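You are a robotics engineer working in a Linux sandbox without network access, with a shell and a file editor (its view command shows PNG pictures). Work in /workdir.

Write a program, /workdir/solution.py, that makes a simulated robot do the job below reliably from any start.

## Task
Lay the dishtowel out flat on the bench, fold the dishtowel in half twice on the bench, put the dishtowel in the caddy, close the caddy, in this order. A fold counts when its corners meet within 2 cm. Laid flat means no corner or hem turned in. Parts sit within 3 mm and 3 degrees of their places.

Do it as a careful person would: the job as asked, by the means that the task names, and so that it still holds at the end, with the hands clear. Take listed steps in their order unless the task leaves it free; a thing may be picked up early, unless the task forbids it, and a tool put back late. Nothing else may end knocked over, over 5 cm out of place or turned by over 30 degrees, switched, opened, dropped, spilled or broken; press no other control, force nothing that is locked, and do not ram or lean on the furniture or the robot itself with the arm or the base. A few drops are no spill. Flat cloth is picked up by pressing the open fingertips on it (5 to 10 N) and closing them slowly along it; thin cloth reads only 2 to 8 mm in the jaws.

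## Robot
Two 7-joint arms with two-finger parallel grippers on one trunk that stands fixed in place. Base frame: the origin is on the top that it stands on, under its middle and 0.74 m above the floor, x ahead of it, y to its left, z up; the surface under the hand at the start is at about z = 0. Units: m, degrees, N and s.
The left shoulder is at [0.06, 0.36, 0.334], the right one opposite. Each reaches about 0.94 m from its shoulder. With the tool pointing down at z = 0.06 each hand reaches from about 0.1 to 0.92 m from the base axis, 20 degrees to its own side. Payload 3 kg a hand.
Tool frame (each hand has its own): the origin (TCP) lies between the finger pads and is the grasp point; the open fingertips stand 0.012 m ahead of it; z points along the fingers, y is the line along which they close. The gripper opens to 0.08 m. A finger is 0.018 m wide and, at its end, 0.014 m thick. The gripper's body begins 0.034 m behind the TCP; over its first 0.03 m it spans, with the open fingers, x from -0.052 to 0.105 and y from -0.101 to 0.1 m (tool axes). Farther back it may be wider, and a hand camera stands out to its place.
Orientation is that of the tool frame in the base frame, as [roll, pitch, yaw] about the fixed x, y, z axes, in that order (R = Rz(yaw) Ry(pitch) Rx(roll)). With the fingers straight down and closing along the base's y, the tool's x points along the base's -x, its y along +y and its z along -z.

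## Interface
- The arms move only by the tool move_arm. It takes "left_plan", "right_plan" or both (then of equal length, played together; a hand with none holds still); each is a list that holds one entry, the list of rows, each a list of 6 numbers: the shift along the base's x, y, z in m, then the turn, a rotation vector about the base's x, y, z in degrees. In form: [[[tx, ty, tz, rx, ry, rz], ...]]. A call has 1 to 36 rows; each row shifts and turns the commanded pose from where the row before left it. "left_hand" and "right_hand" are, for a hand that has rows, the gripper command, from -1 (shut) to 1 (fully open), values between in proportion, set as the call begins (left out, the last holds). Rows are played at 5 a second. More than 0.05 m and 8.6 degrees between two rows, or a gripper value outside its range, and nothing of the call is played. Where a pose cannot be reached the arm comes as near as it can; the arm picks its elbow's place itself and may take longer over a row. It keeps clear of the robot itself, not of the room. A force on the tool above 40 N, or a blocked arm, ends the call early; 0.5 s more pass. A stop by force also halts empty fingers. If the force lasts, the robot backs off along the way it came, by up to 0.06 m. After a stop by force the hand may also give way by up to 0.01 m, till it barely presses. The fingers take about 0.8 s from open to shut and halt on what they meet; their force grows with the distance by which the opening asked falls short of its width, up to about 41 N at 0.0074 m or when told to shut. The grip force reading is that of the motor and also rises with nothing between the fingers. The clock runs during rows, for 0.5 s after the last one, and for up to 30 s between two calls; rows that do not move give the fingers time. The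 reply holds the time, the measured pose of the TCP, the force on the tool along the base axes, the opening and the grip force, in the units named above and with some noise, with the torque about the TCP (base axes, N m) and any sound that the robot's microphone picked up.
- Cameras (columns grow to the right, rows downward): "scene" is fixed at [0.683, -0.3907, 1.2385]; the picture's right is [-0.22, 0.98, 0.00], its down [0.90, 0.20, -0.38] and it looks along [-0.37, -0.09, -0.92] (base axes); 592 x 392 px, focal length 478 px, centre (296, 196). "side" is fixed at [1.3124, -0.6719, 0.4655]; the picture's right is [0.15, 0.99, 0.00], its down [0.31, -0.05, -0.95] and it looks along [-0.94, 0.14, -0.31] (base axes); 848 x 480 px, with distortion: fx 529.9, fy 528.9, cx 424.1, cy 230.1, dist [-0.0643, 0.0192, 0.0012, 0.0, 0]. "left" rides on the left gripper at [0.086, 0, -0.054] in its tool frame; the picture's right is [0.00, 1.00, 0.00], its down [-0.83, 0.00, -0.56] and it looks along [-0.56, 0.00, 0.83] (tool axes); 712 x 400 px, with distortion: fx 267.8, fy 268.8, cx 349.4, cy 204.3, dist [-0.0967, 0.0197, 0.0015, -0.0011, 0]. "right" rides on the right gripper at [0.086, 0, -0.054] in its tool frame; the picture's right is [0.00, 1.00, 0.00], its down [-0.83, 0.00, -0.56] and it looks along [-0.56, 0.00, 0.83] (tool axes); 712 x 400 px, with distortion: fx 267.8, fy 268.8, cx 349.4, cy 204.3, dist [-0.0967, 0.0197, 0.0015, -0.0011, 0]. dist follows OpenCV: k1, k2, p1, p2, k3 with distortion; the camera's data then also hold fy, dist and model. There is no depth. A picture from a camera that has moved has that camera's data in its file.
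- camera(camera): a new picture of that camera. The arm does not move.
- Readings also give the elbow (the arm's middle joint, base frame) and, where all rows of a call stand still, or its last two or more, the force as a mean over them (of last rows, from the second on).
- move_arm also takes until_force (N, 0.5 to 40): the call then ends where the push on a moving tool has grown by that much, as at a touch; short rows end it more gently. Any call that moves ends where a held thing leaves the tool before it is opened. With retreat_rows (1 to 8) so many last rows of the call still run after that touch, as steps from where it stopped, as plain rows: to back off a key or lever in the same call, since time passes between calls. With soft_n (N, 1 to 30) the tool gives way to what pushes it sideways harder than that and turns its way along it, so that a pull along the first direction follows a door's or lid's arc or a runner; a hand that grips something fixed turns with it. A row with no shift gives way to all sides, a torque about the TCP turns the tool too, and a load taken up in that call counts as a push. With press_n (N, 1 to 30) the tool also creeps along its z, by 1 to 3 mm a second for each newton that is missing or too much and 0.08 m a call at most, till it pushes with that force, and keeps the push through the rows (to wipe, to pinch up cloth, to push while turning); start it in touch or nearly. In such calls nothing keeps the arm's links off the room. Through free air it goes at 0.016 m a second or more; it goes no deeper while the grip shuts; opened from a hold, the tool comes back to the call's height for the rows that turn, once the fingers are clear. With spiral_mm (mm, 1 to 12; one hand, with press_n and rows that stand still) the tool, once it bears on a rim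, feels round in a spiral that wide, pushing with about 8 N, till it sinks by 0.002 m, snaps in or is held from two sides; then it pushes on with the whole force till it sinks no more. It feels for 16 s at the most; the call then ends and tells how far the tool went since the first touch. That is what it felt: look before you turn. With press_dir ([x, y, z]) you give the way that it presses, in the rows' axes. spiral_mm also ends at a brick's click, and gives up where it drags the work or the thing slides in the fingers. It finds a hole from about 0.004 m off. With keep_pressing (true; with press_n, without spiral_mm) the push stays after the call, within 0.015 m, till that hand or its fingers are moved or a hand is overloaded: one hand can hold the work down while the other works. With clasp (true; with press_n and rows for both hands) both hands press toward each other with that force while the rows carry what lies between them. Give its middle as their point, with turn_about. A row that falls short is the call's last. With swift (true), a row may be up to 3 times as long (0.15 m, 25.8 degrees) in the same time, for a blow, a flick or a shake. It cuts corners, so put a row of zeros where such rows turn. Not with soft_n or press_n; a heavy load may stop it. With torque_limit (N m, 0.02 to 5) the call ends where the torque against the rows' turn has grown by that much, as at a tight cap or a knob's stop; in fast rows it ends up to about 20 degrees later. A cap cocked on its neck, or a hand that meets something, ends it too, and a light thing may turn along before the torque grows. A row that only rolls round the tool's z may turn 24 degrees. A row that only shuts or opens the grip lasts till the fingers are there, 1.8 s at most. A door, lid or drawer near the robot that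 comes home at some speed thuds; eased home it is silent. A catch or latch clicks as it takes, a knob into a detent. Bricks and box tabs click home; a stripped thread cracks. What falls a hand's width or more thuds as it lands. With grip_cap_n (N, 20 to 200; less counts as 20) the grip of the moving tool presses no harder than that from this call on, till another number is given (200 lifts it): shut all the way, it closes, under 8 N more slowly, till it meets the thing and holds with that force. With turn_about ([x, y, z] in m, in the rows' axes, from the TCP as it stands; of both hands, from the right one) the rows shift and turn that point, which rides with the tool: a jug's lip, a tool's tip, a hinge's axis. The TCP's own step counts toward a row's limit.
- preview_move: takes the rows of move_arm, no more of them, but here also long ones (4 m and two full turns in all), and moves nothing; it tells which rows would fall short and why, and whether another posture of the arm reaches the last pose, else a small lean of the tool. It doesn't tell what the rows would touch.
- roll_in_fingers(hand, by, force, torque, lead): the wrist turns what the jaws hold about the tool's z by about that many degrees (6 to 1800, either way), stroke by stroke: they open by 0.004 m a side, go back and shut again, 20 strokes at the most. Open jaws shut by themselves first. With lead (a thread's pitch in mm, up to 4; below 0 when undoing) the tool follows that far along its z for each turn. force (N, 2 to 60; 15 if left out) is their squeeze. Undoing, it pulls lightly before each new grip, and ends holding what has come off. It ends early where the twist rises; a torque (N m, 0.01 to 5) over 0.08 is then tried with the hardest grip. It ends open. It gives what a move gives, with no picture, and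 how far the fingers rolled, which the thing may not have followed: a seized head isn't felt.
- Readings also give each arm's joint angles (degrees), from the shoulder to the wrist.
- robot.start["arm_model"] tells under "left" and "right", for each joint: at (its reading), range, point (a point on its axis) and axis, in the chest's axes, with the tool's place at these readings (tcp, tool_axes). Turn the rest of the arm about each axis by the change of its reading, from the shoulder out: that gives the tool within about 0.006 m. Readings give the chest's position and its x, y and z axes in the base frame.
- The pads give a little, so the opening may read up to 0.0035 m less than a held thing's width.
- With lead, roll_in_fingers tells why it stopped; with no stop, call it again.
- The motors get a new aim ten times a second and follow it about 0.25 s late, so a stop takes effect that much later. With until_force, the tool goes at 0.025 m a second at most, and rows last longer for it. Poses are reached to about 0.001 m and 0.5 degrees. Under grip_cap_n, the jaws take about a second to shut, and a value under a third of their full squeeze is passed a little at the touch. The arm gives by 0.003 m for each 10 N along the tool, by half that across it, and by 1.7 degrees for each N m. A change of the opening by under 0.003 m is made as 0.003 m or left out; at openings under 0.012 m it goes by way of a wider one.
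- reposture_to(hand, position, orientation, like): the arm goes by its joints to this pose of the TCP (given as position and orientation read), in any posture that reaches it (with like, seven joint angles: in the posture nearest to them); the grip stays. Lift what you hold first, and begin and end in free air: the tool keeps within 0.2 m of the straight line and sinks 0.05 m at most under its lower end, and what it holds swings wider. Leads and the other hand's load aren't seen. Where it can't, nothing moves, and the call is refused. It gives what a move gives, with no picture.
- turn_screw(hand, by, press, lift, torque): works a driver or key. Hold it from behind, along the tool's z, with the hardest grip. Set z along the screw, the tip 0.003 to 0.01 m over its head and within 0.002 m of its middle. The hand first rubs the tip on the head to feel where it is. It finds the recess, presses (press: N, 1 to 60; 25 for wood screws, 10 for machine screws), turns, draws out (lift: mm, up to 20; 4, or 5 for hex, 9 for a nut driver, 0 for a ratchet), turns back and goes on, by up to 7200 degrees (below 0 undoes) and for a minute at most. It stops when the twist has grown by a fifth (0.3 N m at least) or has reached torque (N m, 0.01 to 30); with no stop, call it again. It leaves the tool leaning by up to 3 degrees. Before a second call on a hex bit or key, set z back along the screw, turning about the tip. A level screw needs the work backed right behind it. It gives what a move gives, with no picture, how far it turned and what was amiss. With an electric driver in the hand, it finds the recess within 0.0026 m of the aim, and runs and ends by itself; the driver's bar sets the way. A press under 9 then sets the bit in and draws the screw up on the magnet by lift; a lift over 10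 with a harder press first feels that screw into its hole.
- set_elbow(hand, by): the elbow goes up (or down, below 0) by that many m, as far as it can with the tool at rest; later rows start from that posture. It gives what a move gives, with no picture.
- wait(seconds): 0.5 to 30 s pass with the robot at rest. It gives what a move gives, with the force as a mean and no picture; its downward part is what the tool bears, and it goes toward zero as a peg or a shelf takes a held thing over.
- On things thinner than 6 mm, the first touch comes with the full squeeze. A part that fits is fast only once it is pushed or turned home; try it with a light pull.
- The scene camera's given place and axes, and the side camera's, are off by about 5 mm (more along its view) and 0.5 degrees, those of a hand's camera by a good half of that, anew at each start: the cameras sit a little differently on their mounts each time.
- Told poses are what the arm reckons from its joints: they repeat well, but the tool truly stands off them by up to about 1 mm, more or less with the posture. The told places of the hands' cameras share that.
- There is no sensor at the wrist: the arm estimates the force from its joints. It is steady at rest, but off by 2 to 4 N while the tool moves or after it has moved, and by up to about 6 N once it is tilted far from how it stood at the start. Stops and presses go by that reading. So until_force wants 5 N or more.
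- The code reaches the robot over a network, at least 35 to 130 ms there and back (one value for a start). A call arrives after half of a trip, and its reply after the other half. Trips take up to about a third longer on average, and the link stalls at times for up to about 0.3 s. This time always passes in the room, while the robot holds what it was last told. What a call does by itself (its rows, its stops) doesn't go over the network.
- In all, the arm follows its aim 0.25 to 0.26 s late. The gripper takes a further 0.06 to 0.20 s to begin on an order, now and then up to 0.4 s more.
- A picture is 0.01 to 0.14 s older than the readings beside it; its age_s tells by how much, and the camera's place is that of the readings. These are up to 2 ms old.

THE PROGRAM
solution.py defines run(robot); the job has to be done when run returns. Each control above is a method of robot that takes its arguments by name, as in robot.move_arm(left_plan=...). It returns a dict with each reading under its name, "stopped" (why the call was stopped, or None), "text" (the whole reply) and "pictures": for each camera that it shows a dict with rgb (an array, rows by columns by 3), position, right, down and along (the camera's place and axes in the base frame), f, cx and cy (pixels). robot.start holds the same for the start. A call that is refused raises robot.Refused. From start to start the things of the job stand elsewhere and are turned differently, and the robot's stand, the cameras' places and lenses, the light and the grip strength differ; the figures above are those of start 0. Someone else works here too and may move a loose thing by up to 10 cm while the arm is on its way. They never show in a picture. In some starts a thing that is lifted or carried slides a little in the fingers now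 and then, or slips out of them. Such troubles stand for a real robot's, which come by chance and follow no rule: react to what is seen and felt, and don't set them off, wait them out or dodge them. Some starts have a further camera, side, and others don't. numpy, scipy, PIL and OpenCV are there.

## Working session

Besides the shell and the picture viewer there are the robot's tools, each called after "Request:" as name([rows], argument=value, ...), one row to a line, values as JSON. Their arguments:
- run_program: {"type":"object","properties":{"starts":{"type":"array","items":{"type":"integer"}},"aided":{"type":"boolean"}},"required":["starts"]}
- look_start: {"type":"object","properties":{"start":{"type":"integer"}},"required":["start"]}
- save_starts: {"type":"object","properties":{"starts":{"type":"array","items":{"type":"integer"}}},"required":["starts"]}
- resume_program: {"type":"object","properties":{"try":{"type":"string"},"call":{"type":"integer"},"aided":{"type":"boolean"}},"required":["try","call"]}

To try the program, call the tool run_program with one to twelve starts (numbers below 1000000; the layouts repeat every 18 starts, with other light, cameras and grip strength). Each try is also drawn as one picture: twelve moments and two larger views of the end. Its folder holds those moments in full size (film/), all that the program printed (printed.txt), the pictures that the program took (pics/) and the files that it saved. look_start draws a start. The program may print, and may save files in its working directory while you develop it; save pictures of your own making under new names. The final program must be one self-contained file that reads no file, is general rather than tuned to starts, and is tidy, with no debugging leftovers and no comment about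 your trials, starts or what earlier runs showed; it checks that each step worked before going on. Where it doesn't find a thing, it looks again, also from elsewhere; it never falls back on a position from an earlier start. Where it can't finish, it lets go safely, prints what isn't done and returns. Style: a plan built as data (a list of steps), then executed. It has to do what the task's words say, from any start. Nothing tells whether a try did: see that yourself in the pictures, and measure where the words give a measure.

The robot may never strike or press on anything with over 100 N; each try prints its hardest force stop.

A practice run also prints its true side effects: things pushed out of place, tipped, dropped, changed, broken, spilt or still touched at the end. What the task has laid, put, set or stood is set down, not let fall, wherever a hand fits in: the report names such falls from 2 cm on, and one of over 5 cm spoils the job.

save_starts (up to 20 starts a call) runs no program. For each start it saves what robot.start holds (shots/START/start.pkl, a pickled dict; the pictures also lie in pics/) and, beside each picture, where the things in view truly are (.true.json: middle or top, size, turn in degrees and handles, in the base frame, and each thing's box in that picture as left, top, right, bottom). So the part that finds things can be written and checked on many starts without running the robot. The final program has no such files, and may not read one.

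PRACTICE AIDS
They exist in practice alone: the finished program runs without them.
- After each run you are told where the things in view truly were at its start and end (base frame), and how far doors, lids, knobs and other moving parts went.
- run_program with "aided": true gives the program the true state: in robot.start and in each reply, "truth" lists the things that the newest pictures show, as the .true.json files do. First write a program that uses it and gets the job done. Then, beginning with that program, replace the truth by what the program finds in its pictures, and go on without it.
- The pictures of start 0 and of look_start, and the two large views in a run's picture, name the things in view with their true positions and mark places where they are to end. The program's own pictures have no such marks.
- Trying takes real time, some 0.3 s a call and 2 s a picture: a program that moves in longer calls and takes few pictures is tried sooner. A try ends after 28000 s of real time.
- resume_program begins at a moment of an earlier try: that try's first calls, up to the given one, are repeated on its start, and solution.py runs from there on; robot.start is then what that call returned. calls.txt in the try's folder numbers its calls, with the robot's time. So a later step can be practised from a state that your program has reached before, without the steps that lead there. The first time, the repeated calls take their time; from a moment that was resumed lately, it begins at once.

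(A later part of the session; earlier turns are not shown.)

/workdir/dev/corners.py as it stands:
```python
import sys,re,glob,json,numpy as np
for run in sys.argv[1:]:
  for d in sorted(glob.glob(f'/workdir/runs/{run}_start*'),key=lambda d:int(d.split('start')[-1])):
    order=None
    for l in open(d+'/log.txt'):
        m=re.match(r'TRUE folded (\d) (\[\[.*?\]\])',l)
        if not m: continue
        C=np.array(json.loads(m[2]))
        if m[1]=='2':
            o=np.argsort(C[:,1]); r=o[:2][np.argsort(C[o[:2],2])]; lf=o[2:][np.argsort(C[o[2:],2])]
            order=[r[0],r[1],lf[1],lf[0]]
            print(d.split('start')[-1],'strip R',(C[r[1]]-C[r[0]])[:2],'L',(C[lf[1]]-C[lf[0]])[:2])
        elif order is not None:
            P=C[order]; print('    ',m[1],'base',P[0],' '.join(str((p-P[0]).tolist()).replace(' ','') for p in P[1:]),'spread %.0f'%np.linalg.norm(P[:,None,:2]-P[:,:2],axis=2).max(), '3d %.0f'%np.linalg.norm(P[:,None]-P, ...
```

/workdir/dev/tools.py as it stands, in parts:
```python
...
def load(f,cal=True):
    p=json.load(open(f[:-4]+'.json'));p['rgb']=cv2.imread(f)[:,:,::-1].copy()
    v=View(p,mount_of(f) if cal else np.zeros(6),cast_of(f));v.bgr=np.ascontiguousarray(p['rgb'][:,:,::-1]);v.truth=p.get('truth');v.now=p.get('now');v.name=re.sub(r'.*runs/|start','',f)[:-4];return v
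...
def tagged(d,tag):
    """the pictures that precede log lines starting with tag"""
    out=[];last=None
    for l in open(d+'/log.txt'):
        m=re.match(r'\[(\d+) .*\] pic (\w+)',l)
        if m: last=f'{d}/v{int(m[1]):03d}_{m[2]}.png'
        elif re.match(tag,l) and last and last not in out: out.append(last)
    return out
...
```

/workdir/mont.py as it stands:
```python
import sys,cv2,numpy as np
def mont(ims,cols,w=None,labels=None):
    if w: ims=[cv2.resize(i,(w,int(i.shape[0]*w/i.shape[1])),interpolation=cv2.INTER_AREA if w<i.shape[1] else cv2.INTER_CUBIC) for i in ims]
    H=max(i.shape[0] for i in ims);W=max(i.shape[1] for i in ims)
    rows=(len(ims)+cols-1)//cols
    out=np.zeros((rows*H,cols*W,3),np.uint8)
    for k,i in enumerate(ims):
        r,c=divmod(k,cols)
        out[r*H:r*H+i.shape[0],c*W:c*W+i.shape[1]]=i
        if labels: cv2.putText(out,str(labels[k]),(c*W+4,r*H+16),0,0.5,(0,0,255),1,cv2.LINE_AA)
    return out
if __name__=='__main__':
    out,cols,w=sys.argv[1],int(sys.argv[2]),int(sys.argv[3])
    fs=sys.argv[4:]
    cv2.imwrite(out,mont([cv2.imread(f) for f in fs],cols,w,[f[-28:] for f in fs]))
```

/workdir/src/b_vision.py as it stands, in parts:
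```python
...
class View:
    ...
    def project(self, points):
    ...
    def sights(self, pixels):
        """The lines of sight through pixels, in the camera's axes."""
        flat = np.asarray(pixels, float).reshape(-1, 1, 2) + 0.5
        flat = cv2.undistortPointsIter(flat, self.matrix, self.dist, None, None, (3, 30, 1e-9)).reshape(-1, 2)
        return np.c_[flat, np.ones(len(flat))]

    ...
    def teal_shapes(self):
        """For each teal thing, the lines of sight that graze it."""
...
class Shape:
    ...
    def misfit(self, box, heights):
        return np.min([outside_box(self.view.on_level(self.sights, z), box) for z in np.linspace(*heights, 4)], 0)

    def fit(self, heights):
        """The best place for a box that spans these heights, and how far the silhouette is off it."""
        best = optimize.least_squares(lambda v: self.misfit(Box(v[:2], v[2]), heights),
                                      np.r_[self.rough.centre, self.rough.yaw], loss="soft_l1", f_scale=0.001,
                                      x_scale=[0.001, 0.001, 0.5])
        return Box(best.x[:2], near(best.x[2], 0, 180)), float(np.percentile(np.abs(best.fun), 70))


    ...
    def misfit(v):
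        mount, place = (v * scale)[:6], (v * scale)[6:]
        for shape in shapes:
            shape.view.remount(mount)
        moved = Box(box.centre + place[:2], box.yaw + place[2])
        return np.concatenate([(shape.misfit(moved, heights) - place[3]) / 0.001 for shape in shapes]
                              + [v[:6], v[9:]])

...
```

Request:
run_program(starts=[124,125,126,127,128,129,130,131,132,133,134,135], aided=true)

```text
start 124: the program ran to its end; ended at 1303 s after 666 calls; force stops 0; side effects: towel lid is still touched; picture: runs/058_start124/film.png
truly, at the start (base frame, m): dishtowel middle [0.065, -0.84, 0.019], its own corners [[0.098, -0.911, 0.003], [0.153, -0.746, 0.003], [-0.04, -0.764, 0.003], [-0.017, -0.975, 0.004]], 31% lying open; bench top [0.152, -0.335, 0.0], turned 90.0 degrees; towel box top [0.342, -0.04, 0.004], turned 90.0 degrees; caddy lid middle [0.361, -0.727, 0.018], turned 7.0 degrees; caddy middle [0.342, -0.04, 0.028], turned 90.0 degrees
truly, at the end (base frame, m): dishtowel middle [0.272, 0.379, 0.016], its own corners [[0.356, 0.458, 0.028], [0.374, 0.447, 0.007], [0.374, 0.451, 0.013], [0.371, 0.456, 0.017]], 27% lying open; bench top [0.152, -0.335, 0.0], turned 90.0 degrees; towel box top [0.288, 0.378, 0.004], turned 93.0 degrees; caddy lid middle [0.402, -0.809, 0.018], turned 90.0 degrees; caddy middle [0.288, 0.378, 0.028], turned 93.0 degrees

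start 125: the program ran to its end; ended at 472 s after 231 calls; force stops 0; side effects: none; picture: runs/058_start125/film.png
truly, at the start (base frame, m): dishtowel middle [0.091, -0.832, 0.018], its own corners [[0.109, -0.912, 0.003], [0.201, -0.764, 0.003], [0.008, -0.744, 0.003], [0.009, -0.956, 0.003]], 30% lying open; bench top [0.152, -0.335, 0.0], turned 90.0 degrees; towel box top [0.342, -0.04, 0.004], turned 90.0 degrees; caddy lid middle [0.393, -0.824, 0.018], turned -106.0 degrees; caddy middle [0.342, -0.04, 0.028], turned 90.0 degrees
truly, at the end (base frame, m): dishtowel middle [0.328, -0.039, 0.016], its own corners [[0.431, 0.03, 0.012], [0.431, 0.034, 0.018], [0.417, 0.039, 0.026], [0.432, 0.023, 0.007]], 26% lying open; bench top [0.152, -0.335, 0.0], turned 90.0 degrees; towel box top [0.342, -0.04, 0.004], turned 90.0 degrees; caddy lid middle [0.342, -0.039, 0.065], turned -90.0 degrees

start 126: the program ran to its end; ended at 798 s after 391 calls; force stops 0; side effects: none; picture: runs/058_start126/film.png
truly, at the start (base frame, m): dishtowel middle [0.088, -0.811, 0.018], its own corners [[0.085, -0.896, 0.003], [0.211, -0.769, 0.003], [0.028, -0.698, 0.003], [-0.042, -0.906, 0.004]], 32% lying open; bench top [0.152, -0.335, 0.0], turned 90.0 degrees; towel box top [0.342, -0.04, 0.004], turned 90.0 degrees; caddy lid middle [0.385, -0.894, 0.018], turned 159.0 degrees; caddy middle [0.342, -0.04, 0.028], turned 90.0 degrees
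truly, at the end (base frame, m): dishtowel middle [0.326, -0.042, 0.016], its own corners [[0.433, 0.02, 0.021], [0.431, 0.024, 0.015], [0.433, 0.02, 0.009], [0.419, 0.021, 0.031]], 25% lying open; bench top [0.152, -0.335, 0.0], turned 90.0 degrees; towel box top [0.341, -0.041, 0.004], turned 90.0 degrees; caddy lid middle [0.341, -0.041, 0.065], turned -90.0 degrees

start 127: the program ran to its end; ended at 331 s after 167 calls; force stops 0; side effects: none; picture: runs/058_start127/film.png
truly, at the start (base frame, m): dishtowel middle [0.083, -0.719, 0.018], its own corners [[0.127, -0.78, 0.003], [0.159, -0.612, 0.003], [-0.033, -0.658, 0.003], [0.028, -0.878, 0.003]], 34% lying open; bench top [0.152, -0.235, 0.0], turned 90.0 degrees; towel box top [0.342, 0.06, 0.004], turned 90.0 degrees; caddy lid middle [0.391, -0.618, 0.018], turned 14.0 degrees; caddy middle [0.342, 0.06, 0.028], turned 90.0 degrees
truly, at the end (base frame, m): dishtowel middle [0.328, 0.062, 0.016], its own corners [[0.432, 0.13, 0.011], [0.431, 0.132, 0.016], [0.418, 0.133, 0.027], [0.433, 0.123, 0.007]], 26% lying open; bench top [0.152, -0.235, 0.0], turned 90.0 degrees; towel box top [0.344, 0.06, 0.004], turned 90.0 degrees; caddy lid middle [0.345, 0.06, 0.065], turned 90.0 degrees

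start 128: the program ran to its end; ended at 650 s after 321 calls; force stops 0; side effects: none; picture: runs/058_start128/film.png
truly, at the start (base frame, m): dishtowel middle [0.108, -0.677, 0.018], its own corners [[0.122, -0.755, 0.003], [0.22, -0.614, 0.003], [0.026, -0.585, 0.003], [0.001, -0.792, 0.003]], 31% lying open; bench top [0.152, -0.235, 0.0], turned 90.0 degrees; towel box top [0.342, 0.06, 0.004], turned 90.0 degrees; caddy lid middle [0.364, -0.649, 0.018], turned 167.0 degrees; caddy middle [0.342, 0.06, 0.028], turned 90.0 degrees
truly, at the end (base frame, m): dishtowel middle [0.325, 0.061, 0.016], its own corners [[0.429, 0.126, 0.011], [0.432, 0.125, 0.017], [0.418, 0.128, 0.028], [0.431, 0.122, 0.007]], 25% lying open; bench top [0.152, -0.235, 0.0], turned 90.0 degrees; towel box top [0.341, 0.059, 0.004], turned 89.0 degrees; caddy lid middle [0.34, 0.06, 0.065], turned -91.0 degrees

start 129: the program ran to its end; ended at 553 s after 277 calls; force stops 0; side effects: none; picture: runs/058_start129/film.png
truly, at the start (base frame, m): dishtowel middle [0.064, -0.778, 0.018], its own corners [[0.075, -0.857, 0.003], [0.177, -0.714, 0.003], [-0.012, -0.671, 0.003], [-0.061, -0.88, 0.004]], 32% lying open; bench top [0.152, -0.335, 0.0], turned 90.0 degrees; towel box top [0.342, -0.04, 0.004], turned 90.0 degrees; caddy lid middle [0.391, -0.8, 0.018], turned 3.0 degrees; caddy middle [0.342, -0.04, 0.028], turned 90.0 degrees
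truly, at the end (base frame, m): dishtowel middle [0.327, -0.039, 0.016], its own corners [[0.43, 0.028, 0.011], [0.435, 0.023, 0.017], [0.42, 0.025, 0.029], [0.433, 0.021, 0.007]], 26% lying open; bench top [0.152, -0.335, 0.0], turned 90.0 degrees; caddy lid middle [0.343, -0.04, 0.065], turned 90.0 degrees

start 130: the program ran to its end; ended at 437 s after 219 calls; force stops 0; side effects: none; picture: runs/058_start130/film.png
truly, at the start (base frame, m): dishtowel middle [0.073, -0.829, 0.018], its own corners [[0.091, -0.906, 0.003], [0.182, -0.76, 0.003], [-0.011, -0.741, 0.003], [-0.015, -0.953, 0.003]], 31% lying open; bench top [0.152, -0.335, 0.0], turned 90.0 degrees; towel box top [0.342, -0.04, 0.004], turned 90.0 degrees; caddy lid middle [0.376, -0.8, 0.018], turned 20.0 degrees; caddy middle [0.342, -0.04, 0.028], turned 90.0 degrees
truly, at the end (base frame, m): dishtowel middle [0.327, -0.043, 0.016], its own corners [[0.434, 0.026, 0.007], [0.419, 0.028, 0.029], [0.431, 0.019, 0.023], [0.431, 0.02, 0.015]], 25% lying open; bench top [0.152, -0.335, 0.0], turned 90.0 degrees; towel box top [0.342, -0.04, 0.004], turned 89.0 degrees; caddy lid middle [0.342, -0.041, 0.065], turned 89.0 degrees

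start 131: the program ran to its end; ended at 1304 s after 607 calls; force stops 0; side effects: hand towel is still touched; picture: runs/058_start131/film.png
truly, at the start (base frame, m): dishtowel middle [0.11, -0.911, 0.018], its own corners [[0.174, -0.983, 0.003], [0.187, -0.807, 0.003], [-0.004, -0.854, 0.003], [0.063, -1.059, 0.003]], 32% lying open; bench top [0.152, -0.335, 0.0], turned 90.0 degrees; towel box top [0.342, -0.04, 0.004], turned 90.0 degrees; caddy lid middle [0.379, -0.809, 0.018], turned -177.0 degrees; caddy middle [0.342, -0.04, 0.028], turned 90.0 degrees
truly, at the end (base frame, m): dishtowel middle [0.48, -0.404, 0.022], its own corners [[0.429, -0.571, 0.006], [0.504, -0.214, 0.013], [0.439, -0.23, 0.044], [0.519, -0.593, 0.004]], 28% lying open; bench top [0.152, -0.335, 0.0], turned 90.0 degrees; towel box top [0.39, 0.059, 0.004], turned 0.0 degrees; caddy lid middle [0.4, -0.809, 0.018], turned -90.0 degrees; caddy middle [0.39, 0.059, 0.028], turned 0.0 degrees

start 132: the program ran to its end; ended at 893 s after 432 calls; force stops 0; side effects: none; picture: runs/058_start132/film.png
truly, at the start (base frame, m): dishtowel middle [0.093, -0.714, 0.018], its own corners [[0.107, -0.801, 0.003], [0.206, -0.652, 0.003], [0.013, -0.614, 0.004], [-0.017, -0.83, 0.004]], 31% lying open; bench top [0.152, -0.235, 0.0], turned 90.0 degrees; towel box top [0.342, 0.06, 0.004], turned 90.0 degrees; caddy lid middle [0.377, -0.785, 0.018], turned -5.0 degrees; caddy middle [0.342, 0.06, 0.028], turned 90.0 degrees
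truly, at the end (base frame, m): dishtowel middle [0.329, 0.061, 0.016], its own corners [[0.434, 0.125, 0.011], [0.436, 0.129, 0.016], [0.42, 0.126, 0.027], [0.437, 0.119, 0.007]], 26% lying open; bench top [0.152, -0.235, 0.0], turned 90.0 degrees; towel box top [0.345, 0.06, 0.004], turned 90.0 degrees; caddy lid middle [0.346, 0.059, 0.065], turned 90.0 degrees

start 133: the program ran to its end; ended at 510 s after 256 calls; force stops 0; side effects: none; picture: runs/058_start133/film.png
truly, at the start (base frame, m): dishtowel middle [0.111, -0.711, 0.019], its own corners [[0.127, -0.79, 0.003], [0.223, -0.647, 0.003], [0.031, -0.619, 0.003], [0.024, -0.832, 0.003]], 30% lying open; bench top [0.152, -0.235, 0.0], turned 90.0 degrees; towel box top [0.342, 0.06, 0.004], turned 90.0 degrees; caddy lid middle [0.38, -0.706, 0.018], turned 91.0 degrees; caddy middle [0.342, 0.06, 0.028], turned 90.0 degrees
truly, at the end (base frame, m): dishtowel middle [0.328, 0.061, 0.016], its own corners [[0.433, 0.123, 0.011], [0.435, 0.125, 0.017], [0.422, 0.124, 0.031], [0.436, 0.118, 0.007]], 26% lying open; bench top [0.152, -0.235, 0.0], turned 90.0 degrees; towel box top [0.343, 0.06, 0.004], turned 90.0 degrees; caddy lid middle [0.342, 0.06, 0.065], turned 90.0 degrees

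start 134: the program ran to its end; ended at 439 s after 222 calls; force stops 0; side effects: none; picture: runs/058_start134/film.png
truly, at the start (base frame, m): dishtowel middle [0.051, -0.827, 0.019], its own corners [[0.054, -0.906, 0.003], [0.17, -0.774, 0.003], [-0.018, -0.715, 0.003], [-0.038, -0.944, 0.003]], 29% lying open; bench top [0.152, -0.335, 0.0], turned 90.0 degrees; towel box top [0.342, -0.04, 0.004], turned 90.0 degrees; caddy lid middle [0.38, -0.807, 0.018], turned 6.0 degrees; caddy middle [0.342, -0.04, 0.028], turned 90.0 degrees
truly, at the end (base frame, m): dishtowel middle [0.328, -0.037, 0.016], its own corners [[0.429, 0.034, 0.011], [0.427, 0.038, 0.016], [0.413, 0.044, 0.027], [0.431, 0.028, 0.007]], 26% lying open; bench top [0.152, -0.335, 0.0], turned 90.0 degrees; towel box top [0.342, -0.04, 0.004], turned 90.0 degrees; caddy lid middle [0.342, -0.04, 0.065], turned 90.0 degrees

start 135: the program ran to its end; ended at 537 s after 252 calls; force stops 0; side effects: none; picture: runs/058_start135/film.png
truly, at the start (base frame, m): dishtowel middle [0.06, -0.843, 0.019], its own corners [[0.067, -0.923, 0.003], [0.177, -0.783, 0.003], [-0.01, -0.745, 0.003], [-0.061, -0.958, 0.003]], 32% lying open; bench top [0.152, -0.335, 0.0], turned 90.0 degrees; towel box top [0.342, -0.04, 0.004], turned 90.0 degrees; caddy lid middle [0.38, -0.883, 0.018], turned -175.0 degrees; caddy middle [0.342, -0.04, 0.028], turned 90.0 degrees
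truly, at the end (base frame, m): dishtowel middle [0.325, -0.036, 0.016], its own corners [[0.425, 0.035, 0.011], [0.426, 0.038, 0.017], [0.412, 0.038, 0.028], [0.428, 0.029, 0.007]], 26% lying open; bench top [0.152, -0.335, 0.0], turned 90.0 degrees; towel box top [0.342, -0.04, 0.004], turned 90.0 degrees; caddy lid middle [0.342, -0.04, 0.065], turned -90.0 degrees
```

```bash
cd /workdir; ./sm 058; python3 dev/corners.py 058
```

```text
124 t=1302.1 (31%) H47/46 T2 S40 S39 BACK S31 (80%) FORW* S32 (100%) BACK* S32 (98%) FORW* S32 (84%) DRAW (102%) |166:fold once| (102%) |177:fold again| (50%) SPREAD 2 [[5,-5],[8,-9]] CLOSE 2 ~7 CLOSE 2 ~0 |194:put caddy| (25%) SPREAD 4 =13 CLOSE 4 ~11 (25%) SPREAD 5 =21 CLOSE 5 ~17 |214:put place| SPREAD 6 =21 |227:close caddy| LID height 0.6 LID off 1.938 0.9265 [0.047, 0.083] !250:lid does not go into its seat! |251:close caddy| LID height 6.6 LID height 0.3 LID off 2.3418 1.062 [0.047, 0.083] !276:lid does not go into its seat! |276:close caddy| LID height -0.1 LID off 2.0842 1.0799 [0.047, 0.083] !299:lid does not go into its seat! |299:close caddy| LID height 7.1 LID height 7.4 LID height 6.7 LID height 6.4 LID height 5.1 LID height 7.0 LID height 4.9 LID height 7.3 LID height 1.8 LID off 1.8889 0.6988 [0.047, 0.083] !338:lid does not go into its seat! |338:close caddy| LID height -0.1 LID off 1.8645 0.7067 [0.047, 0.083] !361:lid does not go into its seat! |361:close caddy| LID height -0.2 LID off 1.9617 1.0582 [0.047, 0.083] !384:lid does not go into its seat! |384:close caddy| LID height 0.0 LID off 2.1611 0.5483 [0.047, 0.083] !407:lid does not go into its seat! |407:close caddy| LID height 11.8 LID height 9.2 LID height 9.4 LID height 10.4 LID height 8.0 LID height 9.2 LID height 7.8 LID height 7.9 LID height 8.0 !438:lid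 does not go into its seat! |438:close caddy| LID height 4.3 LID height 8.0 LID height 6.3 LID height 7.0 LID height -4.3 LID height 7.5 LID height -4.0 LID height 7.2 LID height -4.1 !466:stopped in row 11 (right): held <the held thing left the to>! |467:close caddy| LID height 0.4 LID off 1.6725 0.2591 [0.047, 0.083] !493:lid does not go into its seat! |493:close caddy| LID height 6.3 LID height 7.7 LID height 8.2 LID height 7.4 LID height 0.1 LID off 1.5527 1.4037 [0.047, 0.083] !526:lid does not go into its seat! |526:close caddy| LID height -0.1 LID off 1.8927 1.4849 [0.047, 0.083] !551:lid does not go into its seat! |551:close caddy| LID height 10.6 LID height 11.3 LID height 11.1 LID height 9.8 LID height 8.6 LID height 9.6 LID height 8.0 LID height 8.1 LID height 7.3 !584:lid does not go into its seat! |584:close caddy| LID height 0.9 LID off 1.8265 1.8212 [0.047, 0.083] !612:lid does not go into its seat! |612:close caddy| LID height 5.4 LID height 0.4 LID off 2.2439 0.6571 [0.047, 0.083] !640:lid does not go into its seat! |640:close caddy| LID height 6.7 LID height 0.5 LID off 2.2786 0.4348 [0.047, 0.083]
125 t=471.5 (31%) H35/34 (43%) H46/46 T13 S42 S41 BACK S29 (91%) FORW* S32 (89%) DRAW (102%) |143:fold once| (102%) |154:fold again| (49%) SPREAD 2 [[5,-5],[4,-9]] CLOSE 2 ~6 CLOSE 2 ~3 |171:put caddy| (26%) SPREAD 4 =13 CLOSE 4 ~12 (25%) SPREAD 5 =23 CLOSE 5 ~15 |191:put place| SPREAD 6 =22 |215:close caddy| LID height -0.3 LID off 0.8769 0.4331 [0.047, 0.083] SPREAD 9 =22 |230:take away|
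126 t=797.5 (32%) H44/44 T106 (52%) H45/45 T110 (36%) H33/32 (37%) H39/38 (46%) H41/38 (43%) H39/39 (41%) !146:no corner of towel came to! (41%) H42/42 T102 (48%) H43/43 T1 S37 S36 S40 (42%) H49/47 T5 S43 S38 BACK S31 (96%) FORW* S33 (85%) DRAW (103%) |314:fold once| (102%) |325:fold again| (50%) SPREAD 2 [[4,-5],[2,-4]] CLOSE 2 ~3 CLOSE 2 ~3 |342:put caddy| (25%) SPREAD 4 =11 CLOSE 4 ~9 (24%) SPREAD 5 =14 CLOSE 5 ~14 |362:put place| SPREAD 6 =14 |375:close caddy| LID height 0.0 LID off 0.4673 2.716 [0.047, 0.083] SPREAD 9 =14 |390:take away|
127 t=330.6 (34%) H48/46 T3 S42 FORW S30 (102%) DRAW (101%) |89:fold once| (101%) |100:fold again| (50%) SPREAD 2 [[4,-4],[4,-8]] CLOSE 2 ~4 CLOSE 2 ~3 |117:put caddy| (25%) SPREAD 4 =11 CLOSE 4 ~10 (25%) SPREAD 5 =18 CLOSE 5 ~15 |138:put place| SPREAD 6 =19 |151:close caddy| LID height 0.0 LID off 0.4929 0.7573 [0.047, 0.083] SPREAD 9 =18 |166:take away|
128 t=650.1 (31%) NOTE miss (34%) NOTE miss (34%) NOTE miss (35%) H46/45 T108 (50%) H46/46 T110 (52%) H44/44 T2 S40 !135:reposture_to was refused: it fou! (38%) H47/46 T3 S42 FORW S31 (100%) BACK* S33 (100%) FORW* S32 (84%) DRAW (102%) |231:fold once| (102%) |242:fold again| (49%) SPREAD 2 [[5,-5],[5,-8]] CLOSE 2 ~4 CLOSE 2 ~3 |259:put caddy| (25%) SPREAD 4 =9 CLOSE 4 ~11 (24%) SPREAD 5 =15 CLOSE 5 ~15 |280:put place| SPREAD 6 =14 |304:close caddy| LID height 0.2 LID off 0.9756 0.75 [0.047, 0.083] SPREAD 9 =14 |319:take away|
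129 t=553.3 !32:fingers missed their hold! (32%) H48/48 T7 S40 FORW S27 (78%) BACK* S32 (100%) FORW* S32 (85%) DRAW (100%) BACK* S32 (101%) FORW* S32 (86%) DRAW (102%) |189:fold once| (102%) |200:fold again| (49%) SPREAD 2 [[6,-2],[7,-6]] CLOSE 2 ~3 CLOSE 2 ~3 |217:put caddy| (25%) SPREAD 4 =11 CLOSE 4 ~13 (24%) SPREAD 5 =15 CLOSE 5 ~15 |237:put place| SPREAD 6 =15 |261:close caddy| LID height 0.1 LID off 0.7855 1.0953 [0.047, 0.083] SPREAD 9 =15 |276:take away|
130 t=436.8 (31%) H34/33 (41%) H46/45 T109 (39%) H46/45 T1 S41 S41 BACK S31 (101%) |130:fold once| (100%) |141:fold again| (49%) SPREAD 2 [[-7,-4],[-5,-4]] CLOSE 2 ~6 CLOSE 2 ~9 |159:put caddy| (25%) SPREAD 4 =16 CLOSE 4 ~12 (25%) SPREAD 5 =15 CLOSE 5 ~15 |179:put place| SPREAD 6 =15 |203:close caddy| LID height -0.1 LID off 1.0277 0.6686 [0.047, 0.083] SPREAD 9 =15 |218:take away|
131 t=1300.5 (32%) H43/43 !57:reposture_to was refused: it fou<the arm would meet the oth>! (51%) H44/46 T9 S33 (54%) H45/45 T105 (52%) H43/42 T3 S32 (55%) H44/43 T3 S37 FORW !172:stopped in row 6 (right): held t<the held thing left the to>! (24%) H42/43 T1 S37 S28 (31%) H46/45 T2 S41 S40 BACK S30 (100%) FORW* S33 (86%) DRAW (102%) |307:fold once| (102%) |318:fold again| (50%) SPREAD 2 [[-8,-3],[-7,-4]] CLOSE 2 ~7 CLOSE 2 ~7 |335:put caddy| (25%) SPREAD 4 =82 !339:towel is not folded as it should! (27%) H22/22 (29%) H48/47 T2 S41 FORW S31 (97%) BACK* S27 (95%) FORW* S32 (85%) DRAW (102%) |449:fold once| (102%) |460:fold again| (49%) SPREAD 2 [[3,4],[-8,2]] CLOSE 2 ~8 CLOSE 2 ~3 |477:put caddy| (25%) SPREAD 4 =26 CLOSE 4 ~26 !483:corners of folded towel do not m! (27%) H26/25 (30%) H39/38 (44%) H41/41 (44%) H41/41 (49%) H40/40 (50%) H43/42 T2 S35 S33
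132 t=892.6 (32%) !50:stopped in row 8 (right): held t<the held thing left the to>! (36%) H42/42 (42%) H47/47 T139 (43%) H28/26 (30%) H45/44 T2 S39 S41 S42 (64%) H42/38 (45%) H46/46 T2 S42 FORW S30 (80%) H47/46 T111 (50%) H43/42 T3 S38 FORW S31 (97%) FORW* S32 (82%) DRAW (101%) FORW* S33 (86%) DRAW (103%) |344:fold once| (102%) |355:fold again| (50%) SPREAD 2 [[6,-2],[6,-6]] CLOSE 2 ~5 CLOSE 2 ~3 |372:put caddy| (26%) SPREAD 4 =14 CLOSE 4 ~13 (24%) SPREAD 5 =18 CLOSE 5 ~16 |392:put place| SPREAD 6 =18 |416:close caddy| LID height 0.1 LID off 0.8669 0.8636 [0.047, 0.083] SPREAD 9 =18 |431:take away|
133 t=510.0 (31%) H39/38 (43%) H46/46 T107 (51%) H44/44 T2 S40 FORW S30 (101%) BACK* S32 (101%) FORW* S32 (84%) DRAW (103%) |168:fold once| (103%) |179:fold again| (50%) SPREAD 2 [[5,-5],[8,-10]] CLOSE 2 ~7 CLOSE 2 ~3 |196:put caddy| (26%) SPREAD 4 =12 CLOSE 4 ~12 (24%) SPREAD 5 =15 CLOSE 5 ~14 |216:put place| SPREAD 6 =15 |240:close caddy| LID height 0.2 LID off 0.8441 0.9591 [0.047, 0.083] SPREAD 9 =15 |255:take away|
134 t=438.5 (29%) H36/35 (45%) H47/45 T1 S41 S39 BACK S30 (99%) FORW* S32 (85%) DRAW (102%) |142:fold once| (102%) |153:fold again| (48%) SPREAD 2 [[7,-5],[4,-11]] CLOSE 2 ~7 CLOSE 2 ~3 |170:put caddy| (26%) SPREAD 4 =12 CLOSE 4 ~10 (25%) SPREAD 5 =24 CLOSE 5 ~16 |192:put place| SPREAD 6 =24 |206:close caddy| LID height 0.4 LID off 1.3593 0.3193 [0.047, 0.083] SPREAD 9 =24 |221:take away|
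135 t=537.3 (32%) H45/45 T113 (43%) H37/36 (41%) H45/46 T4 S41 FORW S30 (97%) BACK* S33 (101%) FORW* S32 (84%) DRAW (102%) |161:fold once| (103%) |172:fold again| (49%) SPREAD 2 [[4,-3],[7,-7]] CLOSE 2 ~4 CLOSE 2 ~3 |190:put caddy| (25%) SPREAD 4 =11 CLOSE 4 ~12 (25%) SPREAD 5 =18 CLOSE 5 ~15 |211:put place| SPREAD 6 =18 |236:close caddy| LID height -0.2 LID off 0.653 0.8593 [0.047, 0.083] SPREAD 9 =18 |251:take away|
124 strip R [ 5 -5] L [ 8 -9]
     4 base [ 453 -621    3] [6,-5,5] [12,-4,10] [5,3,22] spread 13 3d 23
     5 base [454 -30   7] [5,0,6] [11,3,10] [11,18,20] spread 21 3d 29
125 strip R [ 5 -5] L [ 4 -9]
     4 base [ 455 -619    3] [5,-5,5] [9,-9,10] [10,1,19] spread 13 3d 21
     5 base [453 -31   7] [8,2,5] [11,2,11] [16,16,19] spread 23 3d 30
126 strip R [ 4 -5] L [ 2 -4]
     4 base [ 455 -622    4] [4,-5,6] [2,-11,11] [0,-4,22] spread 11 3d 22
     5 base [452 -31   9] [4,2,6] [0,0,12] [1,14,22] spread 14 3d 26
127 strip R [ 4 -4] L [ 4 -8]
     4 base [ 452 -626    3] [5,-3,4] [9,-6,9] [5,2,22] spread 11 3d 23
     5 base [455 -28   7] [6,1,4] [8,2,9] [9,16,20] spread 18 3d 27
128 strip R [ 5 -5] L [ 5 -8]
     4 base [ 454 -624    3] [5,-4,5] [5,-7,10] [4,2,22] spread 9 3d 22
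     5 base [453 -28   7] [4,2,4] [4,0,10] [6,14,21] spread 15 3d 26
129 strip R [ 6 -2] L [ 7 -6]
     4 base [ 454 -626    3] [7,-1,5] [3,-11,7] [2,0,22] spread 11 3d 22
     5 base [451 -29   7] [7,3,4] [2,-2,10] [4,13,22] spread 15 3d 26
130 strip R [-7 -4] L [-5 -4]
     4 base [ 466 -621    3] [-7,-4,7] [-10,-12,15] [0,-1,24] spread 16 3d 24
     5 base [456 -32   7] [-6,4,8] [-7,3,16] [2,15,22] spread 15 3d 27
131 strip R [-8 -3] L [-7 -4]
     4 base [ 464 -619    3] [-7,-4,4] [-9,-11,11] [-5,71,39] spread 82 3d 87
131 strip R [3 4] L [-8  2]
     4 base [ 459 -618    3] [4,3,6] [-4,-7,11] [7,17,24] spread 26 3d 30
132 strip R [ 6 -2] L [ 6 -6]
     4 base [ 454 -621    3] [6,-2,4] [14,-3,9] [5,6,21] spread 14 3d 22
     5 base [450 -33   7] [7,2,4] [11,0,9] [8,16,20] spread 18 3d 27
133 strip R [ 5 -5] L [  8 -10]
     4 base [ 454 -622    3] [5,-4,5] [9,-8,9] [3,0,24] spread 12 3d 24
     5 base [448 -34   7] [5,3,4] [6,1,10] [5,14,24] spread 15 3d 28
134 strip R [ 7 -5] L [  4 -11]
     4 base [ 453 -619    3] [6,-5,4] [10,-6,10] [11,2,22] spread 12 3d 25
     5 base [457 -28   7] [7,2,4] [11,4,9] [16,18,20] spread 24 3d 31
135 strip R [ 4 -3] L [ 7 -7]
     4 base [ 454 -622    3] [4,-2,5] [7,-8,9] [3,2,23] spread 11 3d 23
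     5 base [459 -24   7] [6,3,4] [9,2,10] [9,16,21] spread 18 3d 28
```

```bash
cd /workdir && grep -n 'MOUNT\|BOX caddy' runs/058_start124/log.txt | cut -c1-150 | awk 'NR<=12 || NR%2==0'; ./lg 058_start124 150 | sed -n '/^\[452 /,/^\[470 /p' | grep -v 'pic\|shape'; grep -h MOUNT runs/058_start*/log.txt | cut -c1-110;  python3 - <<'E'
exec(open('dev/tools.py').read())
fs=tagged('runs/058_start124','LID off')[:2]+tagged('runs/058_start134','LID off')+tagged('runs/058_start126','LID off')
ims=[]
for f in fs:
    v=load(f); im=v.bgr.copy()
    for s in v.teal_shapes():
        box=s.fit((0,0.059))[0]; m=s.misfit(box,(0,0.059))
        px=v.project(v.origin+s.sights@v.axes)
        for p,e in zip(px,m): cv2.circle(im,(int(p[0]),int(p[1])),1,(0,0,255) if e>0.0012 else (255,0,0) if e<-0.0012 else (0,255,0),-1)
    ims.append(im[20:380,130:570])
cv2.imwrite('m1.png',mont(ims,4))
E
```

```text
11:BOX caddy [0.345, -0.0404] 0.324 err [2.9649, -0.422] 0.324 z 0.028 0
18:MOUNT [1.4275, -0.9124, -8.328, -0.8319, -1.6023, 0.2596] [0.48, 0.24, 0.5]
22:BOX caddy [0.3408, -0.0385] 0.442 err [-1.2392, 1.5064] 0.442 z 0.028 0
27:BOX caddy [0.3403, -0.0386] 0.3531 err [-1.7217, 1.3786] 0.3531 z 0.028 0
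40:BOX caddy [0.3874, 0.0609] -89.1977 err [-1.5893, 3.9495] 0.8023 z 0.028 0
268:BOX caddy [0.3875, 0.0591] -89.1466 err [-1.4874, 2.0759] 0.8534 z 0.028 0
297:BOX caddy [0.3877, 0.0609] -89.2964 err [-1.3201, 1.8971] 0.7036 z 0.028 0
302:BOX caddy [0.3879, 0.0607] -89.213 err [-1.1324, 1.7289] 0.787 z 0.028 0
315:BOX caddy [0.3412, -0.0368] 0.7381 err [-2.8445, 1.1523] 0.7381 z 0.028 0
321:BOX caddy [0.3422, -0.0365] 0.6488 err [-1.8233, 1.5016] 0.6488 z 0.028 0
353:BOX caddy [0.3414, -0.0361] 0.7201 err [-2.6289, 1.9297] 0.7201 z 0.028 0
387:BOX caddy [0.3421, -0.0359] 0.8104 err [-1.8961, 1.083] 0.8104 z 0.028 0
473:BOX caddy [0.3418, -0.0355] 0.8213 err [-1.1618, 1.5443] 0.8213 z 0.028 0
535:BOX caddy [0.3406, -0.0351] 0.9786 err [-2.4181, 1.8983] -0.0214 z 0.028 0
612:BOX caddy [0.3393, -0.0252] 1.2455 err [-1.7136, 1.8111] 0.2455 z 0.028 0
694:BOX caddy [0.2991, 0.178] 1.9672 err [-1.9362, 1.9978] -0.0328 z 0.028 0
772:BOX caddy [0.2976, 0.1784] 2.2755 err [-2.3545, 1.353] 0.2755 z 0.028 0
858:BOX caddy [0.2845, 0.3789] 2.8404 err [-3.5028, 1.8731] 0.8404 z 0.028 0
[452 t=890.2] R[0.337,-0.025,0.087] F-2.4 g17.6/44 j11,20  
[453 t=891.8] R[0.3375,-0.0252,0.0822] F-2.1 g17.4/44 j11,18 until_force=6 TOUCH
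LID height 6.3
[454 t=892.5] R[0.338,-0.024,0.087] F-3.0 g17.6/44 j11,21  
[455 t=894.0] R[0.3395,-0.0228,0.0829] F-2.0 g17.6/44 j11,19 until_force=6 TOUCH
LID height 7.0
[456 t=894.7] R[0.339,-0.027,0.087] F-2.2 g17.6/44 j11,20  
[457 t=896.9] R[0.3399,-0.0277,0.0716] F-1.3 g17.6/44 j10,17 until_force=6 
LID height -4.3
[458 t=897.7] R[0.341,-0.024,0.088] F-4.1 g17.4/44 j11,20  
[459 t=899.1] R[0.3412,-0.023,0.0834] F-2.2 g17.4/44 j11,19 until_force=6 TOUCH
LID height 7.5
[460 t=899.9] R[0.338,-0.028,0.086] F-4.1 g17.4/44 j11,19  
[461 t=902.1] R[0.3383,-0.0262,0.0719] F-1.2 g17.4/44 j10,17 until_force=6 
LID height -4.0
[462 t=902.8] R[0.338,-0.024,0.088] F-4.4 g17.4/44 j11,20  
[463 t=904.2] R[0.3379,-0.0239,0.0831] F-1.6 g17.4/44 j11,19 until_force=6 TOUCH
LID height 7.2
[464 t=905.0] R[0.341,-0.027,0.087] F-3.2 g17.4/44 j11,20  
[465 t=907.3] R[0.3408,-0.0262,0.0718] F-1.0 g17.4/44 j10,17 until_force=6 
LID height -4.1
[466 t=909.9] R[0.386,-0.21,0.1] F-1.2 g0.0/32 j3,17  STOP in row 11 (right hand): the held thing left the tool; the commanded
    joints [22.0,-0.5,2.7,163.5,-0.2,17.1,23.5]
TROUBLE Trouble stopped in row 11 (right hand): the held thing left the tool; the commanded pose is now the measured one
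[467 t=911.1] R[0.385,-0.21,0.1] F-1.1 g40.0/0 j3,17 
STEP close the caddy
[468 t=913.0] R[0.379,-0.025,0.3] F0.2 g40.0/0 j11,75  
[470 t=914.8] R[0.339,0.15,0.33] F-1.3 g40.0/0 j18,79  
MOUNT [1.4275, -0.9124, -8.328, -0.8319, -1.6023, 0.2596] [0.48, 0.24, 0.5]
MOUNT [4.8926, -1.1325, 1.8606, 1.1776, 1.8786, -0.5525] [0.36, 0.36, 0.27]
MOUNT [-1.2222, 0.6513, -2.5079, 5.7415, -3.7639, -0.2534] [0.63, 0.45, 0.46]
MOUNT [-2.3497, 0.4535, 2.3245, -1.4735, -3.9463, -0.9352] [0.47, 0.52, 0.5]
MOUNT [0.0755, 0.7406, 3.38, 5.8354, 4.6909, 0.5526] [0.23, 0.22, 0.57]
MOUNT [-1.8793, -2.2253, -3.5667, 3.6202, 1.4249, -0.0237] [0.22, 0.18, 0.35]
MOUNT [-1.7176, 0.5525, -4.5868, -2.964, -3.932, 0.6587] [0.39, 0.35, 0.28]
MOUNT [-1.1988, 0.1817, 0.7975, 3.4791, 2.4615, 0.6817] [0.39, 0.45, 0.4]
MOUNT [1.5527, 0.5577, -4.7546, -0.1253, 3.2899, 0.7359] [0.4, 0.4, 0.33]
MOUNT [-2.7602, 0.1407, -4.142, -3.2927, -3.7757, -0.7275] [0.41, 0.47, 0.48]
MOUNT [-1.4252, 0.3491, -4.4848, 2.5852, -4.822, -0.8542] [0.26, 0.22, 0.22]
MOUNT [0.0933, -0.0688, -2.9767, 3.255, -3.7695, -0.5638] [0.31, 0.36, 0.32]
```

View /workdir/m1.png

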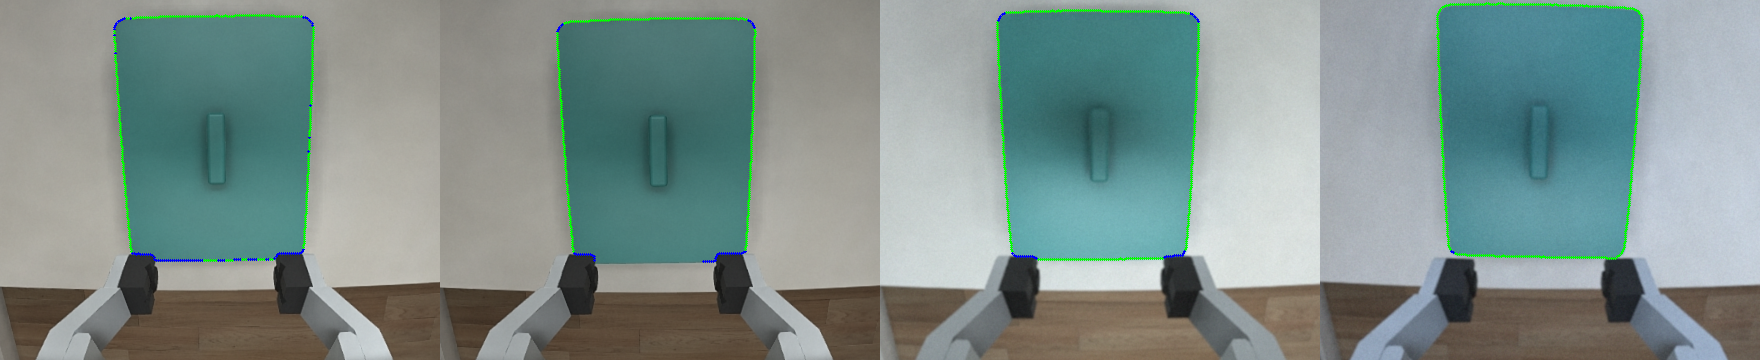

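```bash
cd /workdir && ./lg 058_start124 130 | sed -n '/^\[436 /,/^\[450 /p;/^\[468 /,/^\[484 /p' | grep -v 'shape'|grep -v '] pic'; python3 - <<'E'
exec(open('dev/tools.py').read())
fs=sorted(f for f in glob.glob('runs/058_start124/v*.png') if 405<int(f[-13:-10])<480)
print([f[-13:-10] for f in fs])
cv2.imwrite('m1.png',mont([cv2.imread(f) for f in fs],4,400,[f[-13:-10] for f in fs]))
E
```

```text
[436 t=857.9] R[0.3989,-0.8104,0.0375] F1.9 g17.6/44 j-1,25 until_force=6 TOUCH
[437 t=859.0] R[0.399,-0.81,0.037] F-1.2 g49.6/0 j-1,25 
[438 t=860.4] R[0.399,-0.81,0.14] F0.1 g49.6/0 j-2,36  
TROUBLE Trouble the lid does not go into its seat
STEP close the caddy
[439 t=865.3] R[0.381,-0.035,0.301] F-0.7 g49.6/0 j33,76  
BOX caddy [0.3393,-0.0252] 1.2455 err [-1.7136,1.8111] 0.2455 z 0.028 0
[441 t=871.2] R[0.442,-0.809,0.3] F0.2 g49.6/0 j-4,81  
BOX lid [0.3989,-0.8094] 0.4656 err [0.8734,1.5959] 0.4656 z 0.018 0
[443 t=873.6] R[0.398,-0.811,0.12] F0.3 g49.6/0 j1,34 
[444 t=874.6] R[0.399,-0.81,0.057] F-0.2 g49.6/0 j1,27  
[445 t=876.4] R[0.399,-0.8092,0.0288] F1.0 g49.6/0 j1,24 until_force=6 
[446 t=877.6] R[0.399,-0.809,0.029] F1.1 g17.8/44 j1,24 
[447 t=884.3] R[0.34,-0.025,0.092] F-2.4 g17.2/44 j12,20  
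[448 t=885.2] R[0.34,-0.025,0.088] F4.7 g17.2/44 j11,19  
[449 t=887.1] R[0.3398,-0.0255,0.0802] F-3.7 g17.6/44 j11,18 until_force=6 TOUCH
LID height 4.3
[450 t=887.9] R[0.34,-0.024,0.088] F-4.6 g17.6/44 j11,21  
[468 t=913.0] R[0.379,-0.025,0.3] F0.2 g40.0/0 j11,75  
[470 t=914.8] R[0.339,0.15,0.33] F-1.3 g40.0/0 j18,79  
BOX caddy [0.2995,0.1776] 1.8499 err [-1.5273,2.6091] 0.8499 z 0.028 0
[472 t=917.3] R[0.417,-0.169,0.299] F0.1 g40.0/0 j4,78  
BOX lid [0.3769,-0.1715] 1.9252 err [-0.0632,1.5151] -0.0748 z 0.018 0
[474 t=919.0] R[0.377,-0.172,0.121] F1.5 g50.0/0 j10,21 
[475 t=920.1] R[0.377,-0.171,0.057] F0.6 g50.0/0 j6,9  
[476 t=921.9] R[0.3771,-0.1712,0.0294] F1.1 g50.0/0 j3,5 until_force=6 
[477 t=923.5] R[0.377,-0.171,0.029] F2.0 g17.8/44 j3,5 
[478 t=927.4] R[0.299,0.178,0.092] F-1.6 g17.8/44 j12,33  
[479 t=928.1] R[0.299,0.177,0.088] F-1.4 g17.8/44 j12,33  
[480 t=930.5] R[0.3001,0.1772,0.0767] F-2.2 g17.8/44 j12,32 until_force=6 TOUCH
LID height 0.4
[481 t=931.8] R[0.3,0.177,0.077] F-0.6 g49.8/0 j12,32 
[482 t=932.8] R[0.3,0.177,0.14] F-0.6 g49.8/0 j13,39  
[483 t=933.9] R[0.339,0.15,0.25] F-2.0 g49.8/0 j19,68  Traceback (most recent call last):
  File "<stdin>", line 2, in <module>
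  File "<stdin>", line 2, in <genexpr>
ValueError: invalid literal for int() with base 10: 'v05'
```

View /workdir/m1.png

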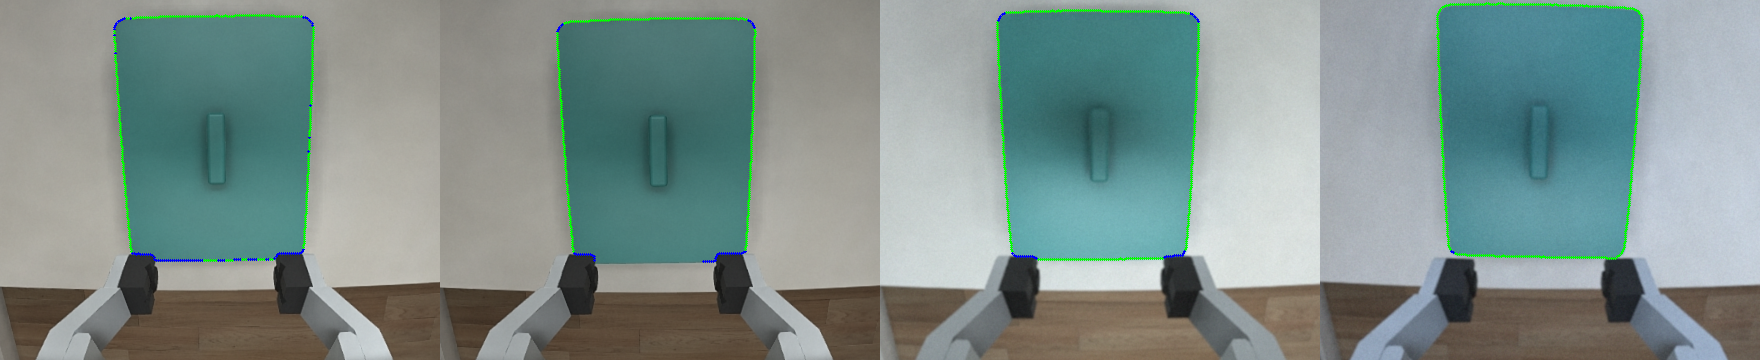

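```bash
cd /workdir && ls runs/058_start124/film | head -20; ls runs/058_start124/pics | wc -l; ls runs/058_start124/pics | sed -n '200,206p'; ./lg 058_start124 130 | sed -n '/^\[410 /,/^\[420 /p;/^\[554 /,/^\[566 /p' | grep -v 'shape'|grep -v '] pic'; for s in 132 127 133 125 129; do echo; ./lg 058_start$s 130 | grep 'BOX caddy' | sed -n 2p;  ./lg 058_start$s 130 | sed -n '/STEP put the caddy back/,/STEP take/p' | grep 'BOX caddy' | cut -c10-; done
```

```text
00_0s.png
01_40s.png
02_89s.png
03_135s.png
04_213s.png
05_303s.png
06_466s.png
07_648s.png
08_803s.png
09_939s.png
10_1159s.png
11_1303s.png
174
[410 t=817.4] R[0.44,-0.81,0.3] F-0.6 g49.6/0 j-6,80  
BOX lid [0.4018,-0.8093] 0.0596 err [0.7824,0.6799] 0.0596 z 0.018 0
[412 t=819.1] R[0.402,-0.809,0.121] F-0.3 g49.6/0 j-1,34 
[413 t=820.1] R[0.402,-0.81,0.057] F0.3 g49.6/0 j-0,28  
[414 t=821.9] R[0.4013,-0.8094,0.0288] F1.0 g49.6/0 j-1,24 until_force=6 
[415 t=823.6] R[0.401,-0.809,0.029] F1.5 g17.8/45 j-1,24 
[416 t=830.1] R[0.34,-0.034,0.092] F-0.1 g17.6/44 j10,20  
[417 t=830.9] R[0.341,-0.034,0.09] F6.2 g17.6/44 j10,20  
[418 t=832.1] R[0.3415,-0.0348,0.0879] F0.1 g17.6/44 j10,20 until_force=6 TOUCH
LID height 11.8
[419 t=832.8] R[0.343,-0.036,0.087] F-2.4 g17.6/44 j10,18  
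[420 t=833.9] R[0.3438,-0.036,0.0853] F-1.9 g17.6/44 j10,18 until_force=6 TOUCH
[554 t=1076.5] R[0.44,-0.81,0.301] F-0.7 g49.6/0 j13,82  
BOX lid [0.3996,-0.8101] 0.2273 err [-0.4061,0.8827] 0.2273 z 0.018 0
[556 t=1078.2] R[0.401,-0.81,0.12] F1.1 g49.6/0 j12,35 
[557 t=1079.4] R[0.399,-0.81,0.057] F0.5 g49.6/0 j11,28  
[558 t=1081.1] R[0.3993,-0.8105,0.0291] F1.5 g49.6/0 j10,25 until_force=6 
[559 t=1082.3] R[0.399,-0.81,0.029] F1.6 g17.8/44 j10,25 
[560 t=1090.1] R[0.309,0.15,0.092] F-2.5 g17.6/44 j17,32  
[561 t=1091.0] R[0.297,0.177,0.092] F-2.9 g17.6/44 j17,34  
[562 t=1091.8] R[0.297,0.179,0.088] F1.2 g17.6/44 j17,33  
[563 t=1093.1] R[0.2971,0.1782,0.0868] F-2.8 g17.6/44 j17,33 until_force=6 TOUCH
LID height 10.6
[564 t=1094.0] R[0.299,0.179,0.088] F-0.9 g17.6/44 j16,35  
[565 t=1095.0] R[0.2991,0.1789,0.0875] F-1.8 g17.6/44 j16,35 until_force=6 TOUCH
LID height 11.3
[566 t=1095.8] R[0.296,0.179,0.087] F-1.0 g17.6/44 j17,34  

BOX caddy [0.3401,0.0592] 0.3594 err [-1.8581,-0.8246] 0.3594 z 0.028 0
 [0.3889,0.0573] -89.0205 err [-2.1397,-0.697] -0.0205 z 0.028 0
 [0.3377,0.058] 0.7754 err [-1.3315,-0.9981] 0.7754 z 0.028 0
 [0.343,0.0588] 0.4618 err [-1.9901,-1.1527] 0.4618 z 0.028 0
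 [0.343,0.0587] 0.4633 err [-1.9798,-1.2852] 0.4633 z 0.028 0

BOX caddy [0.3417,0.0602] 0.0318 err [-0.2675,0.2081] 0.0318 z 0.028 0
 [0.3901,0.061] -89.5735 err [0.1333,-0.0463] 0.4265 z 0.028 0
 [0.3437,0.0602] 0.0098 err [-0.258,0.2095] 0.0098 z 0.028 0
 [0.3438,0.0598] 0.0021 err [-0.2112,-0.2312] 0.0021 z 0.028 0

BOX caddy [0.3416,0.0602] -0.0368 err [-0.4371,0.1761] -0.0368 z 0.028 0
 [0.3891,0.0588] -89.4624 err [0.0865,-0.1637] -0.4624 z 0.028 0
 [0.3401,0.0616] -0.2483 err [-0.9129,0.574] -0.2483 z 0.028 0
 [0.3424,0.0609] -0.1997 err [-0.6461,-0.1398] -0.1997 z 0.028 0
 [0.3423,0.0607] -0.1694 err [-0.7212,-0.2656] -0.1694 z 0.028 0

BOX caddy [0.3425,-0.0396] 0.1908 err [0.4684,0.4015] 0.1908 z 0.028 0
 [0.3909,0.0595] -89.3647 err [0.9208,-0.5451] 0.6353 z 0.028 0
 [0.3448,-0.04] 0.5124 err [0.8125,-0.016] 0.5124 z 0.028 0
 [0.3431,-0.0398] 0.3077 err [1.1116,0.217] 0.3077 z 0.028 0
 [0.3429,-0.0397] 0.2633 err [0.9386,0.3135] 0.2633 z 0.028 0

BOX caddy [0.3418,-0.0403] -0.3298 err [-0.1625,-0.3043] -0.3298 z 0.028 0
 [0.3893,0.0615] 89.7271 err [-0.6668,0.4796] -0.2729 z 0.028 0
 [0.3399,-0.0401] -1.0892 err [-0.0818,-0.1063] -0.0892 z 0.028 0
 [0.3423,-0.0407] -0.5352 err [-0.6534,-0.7136] -0.5352 z 0.028 0
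 [0.3424,-0.0404] -0.4788 err [-0.6016,-0.4404] -0.4788 z 0.028 0
```

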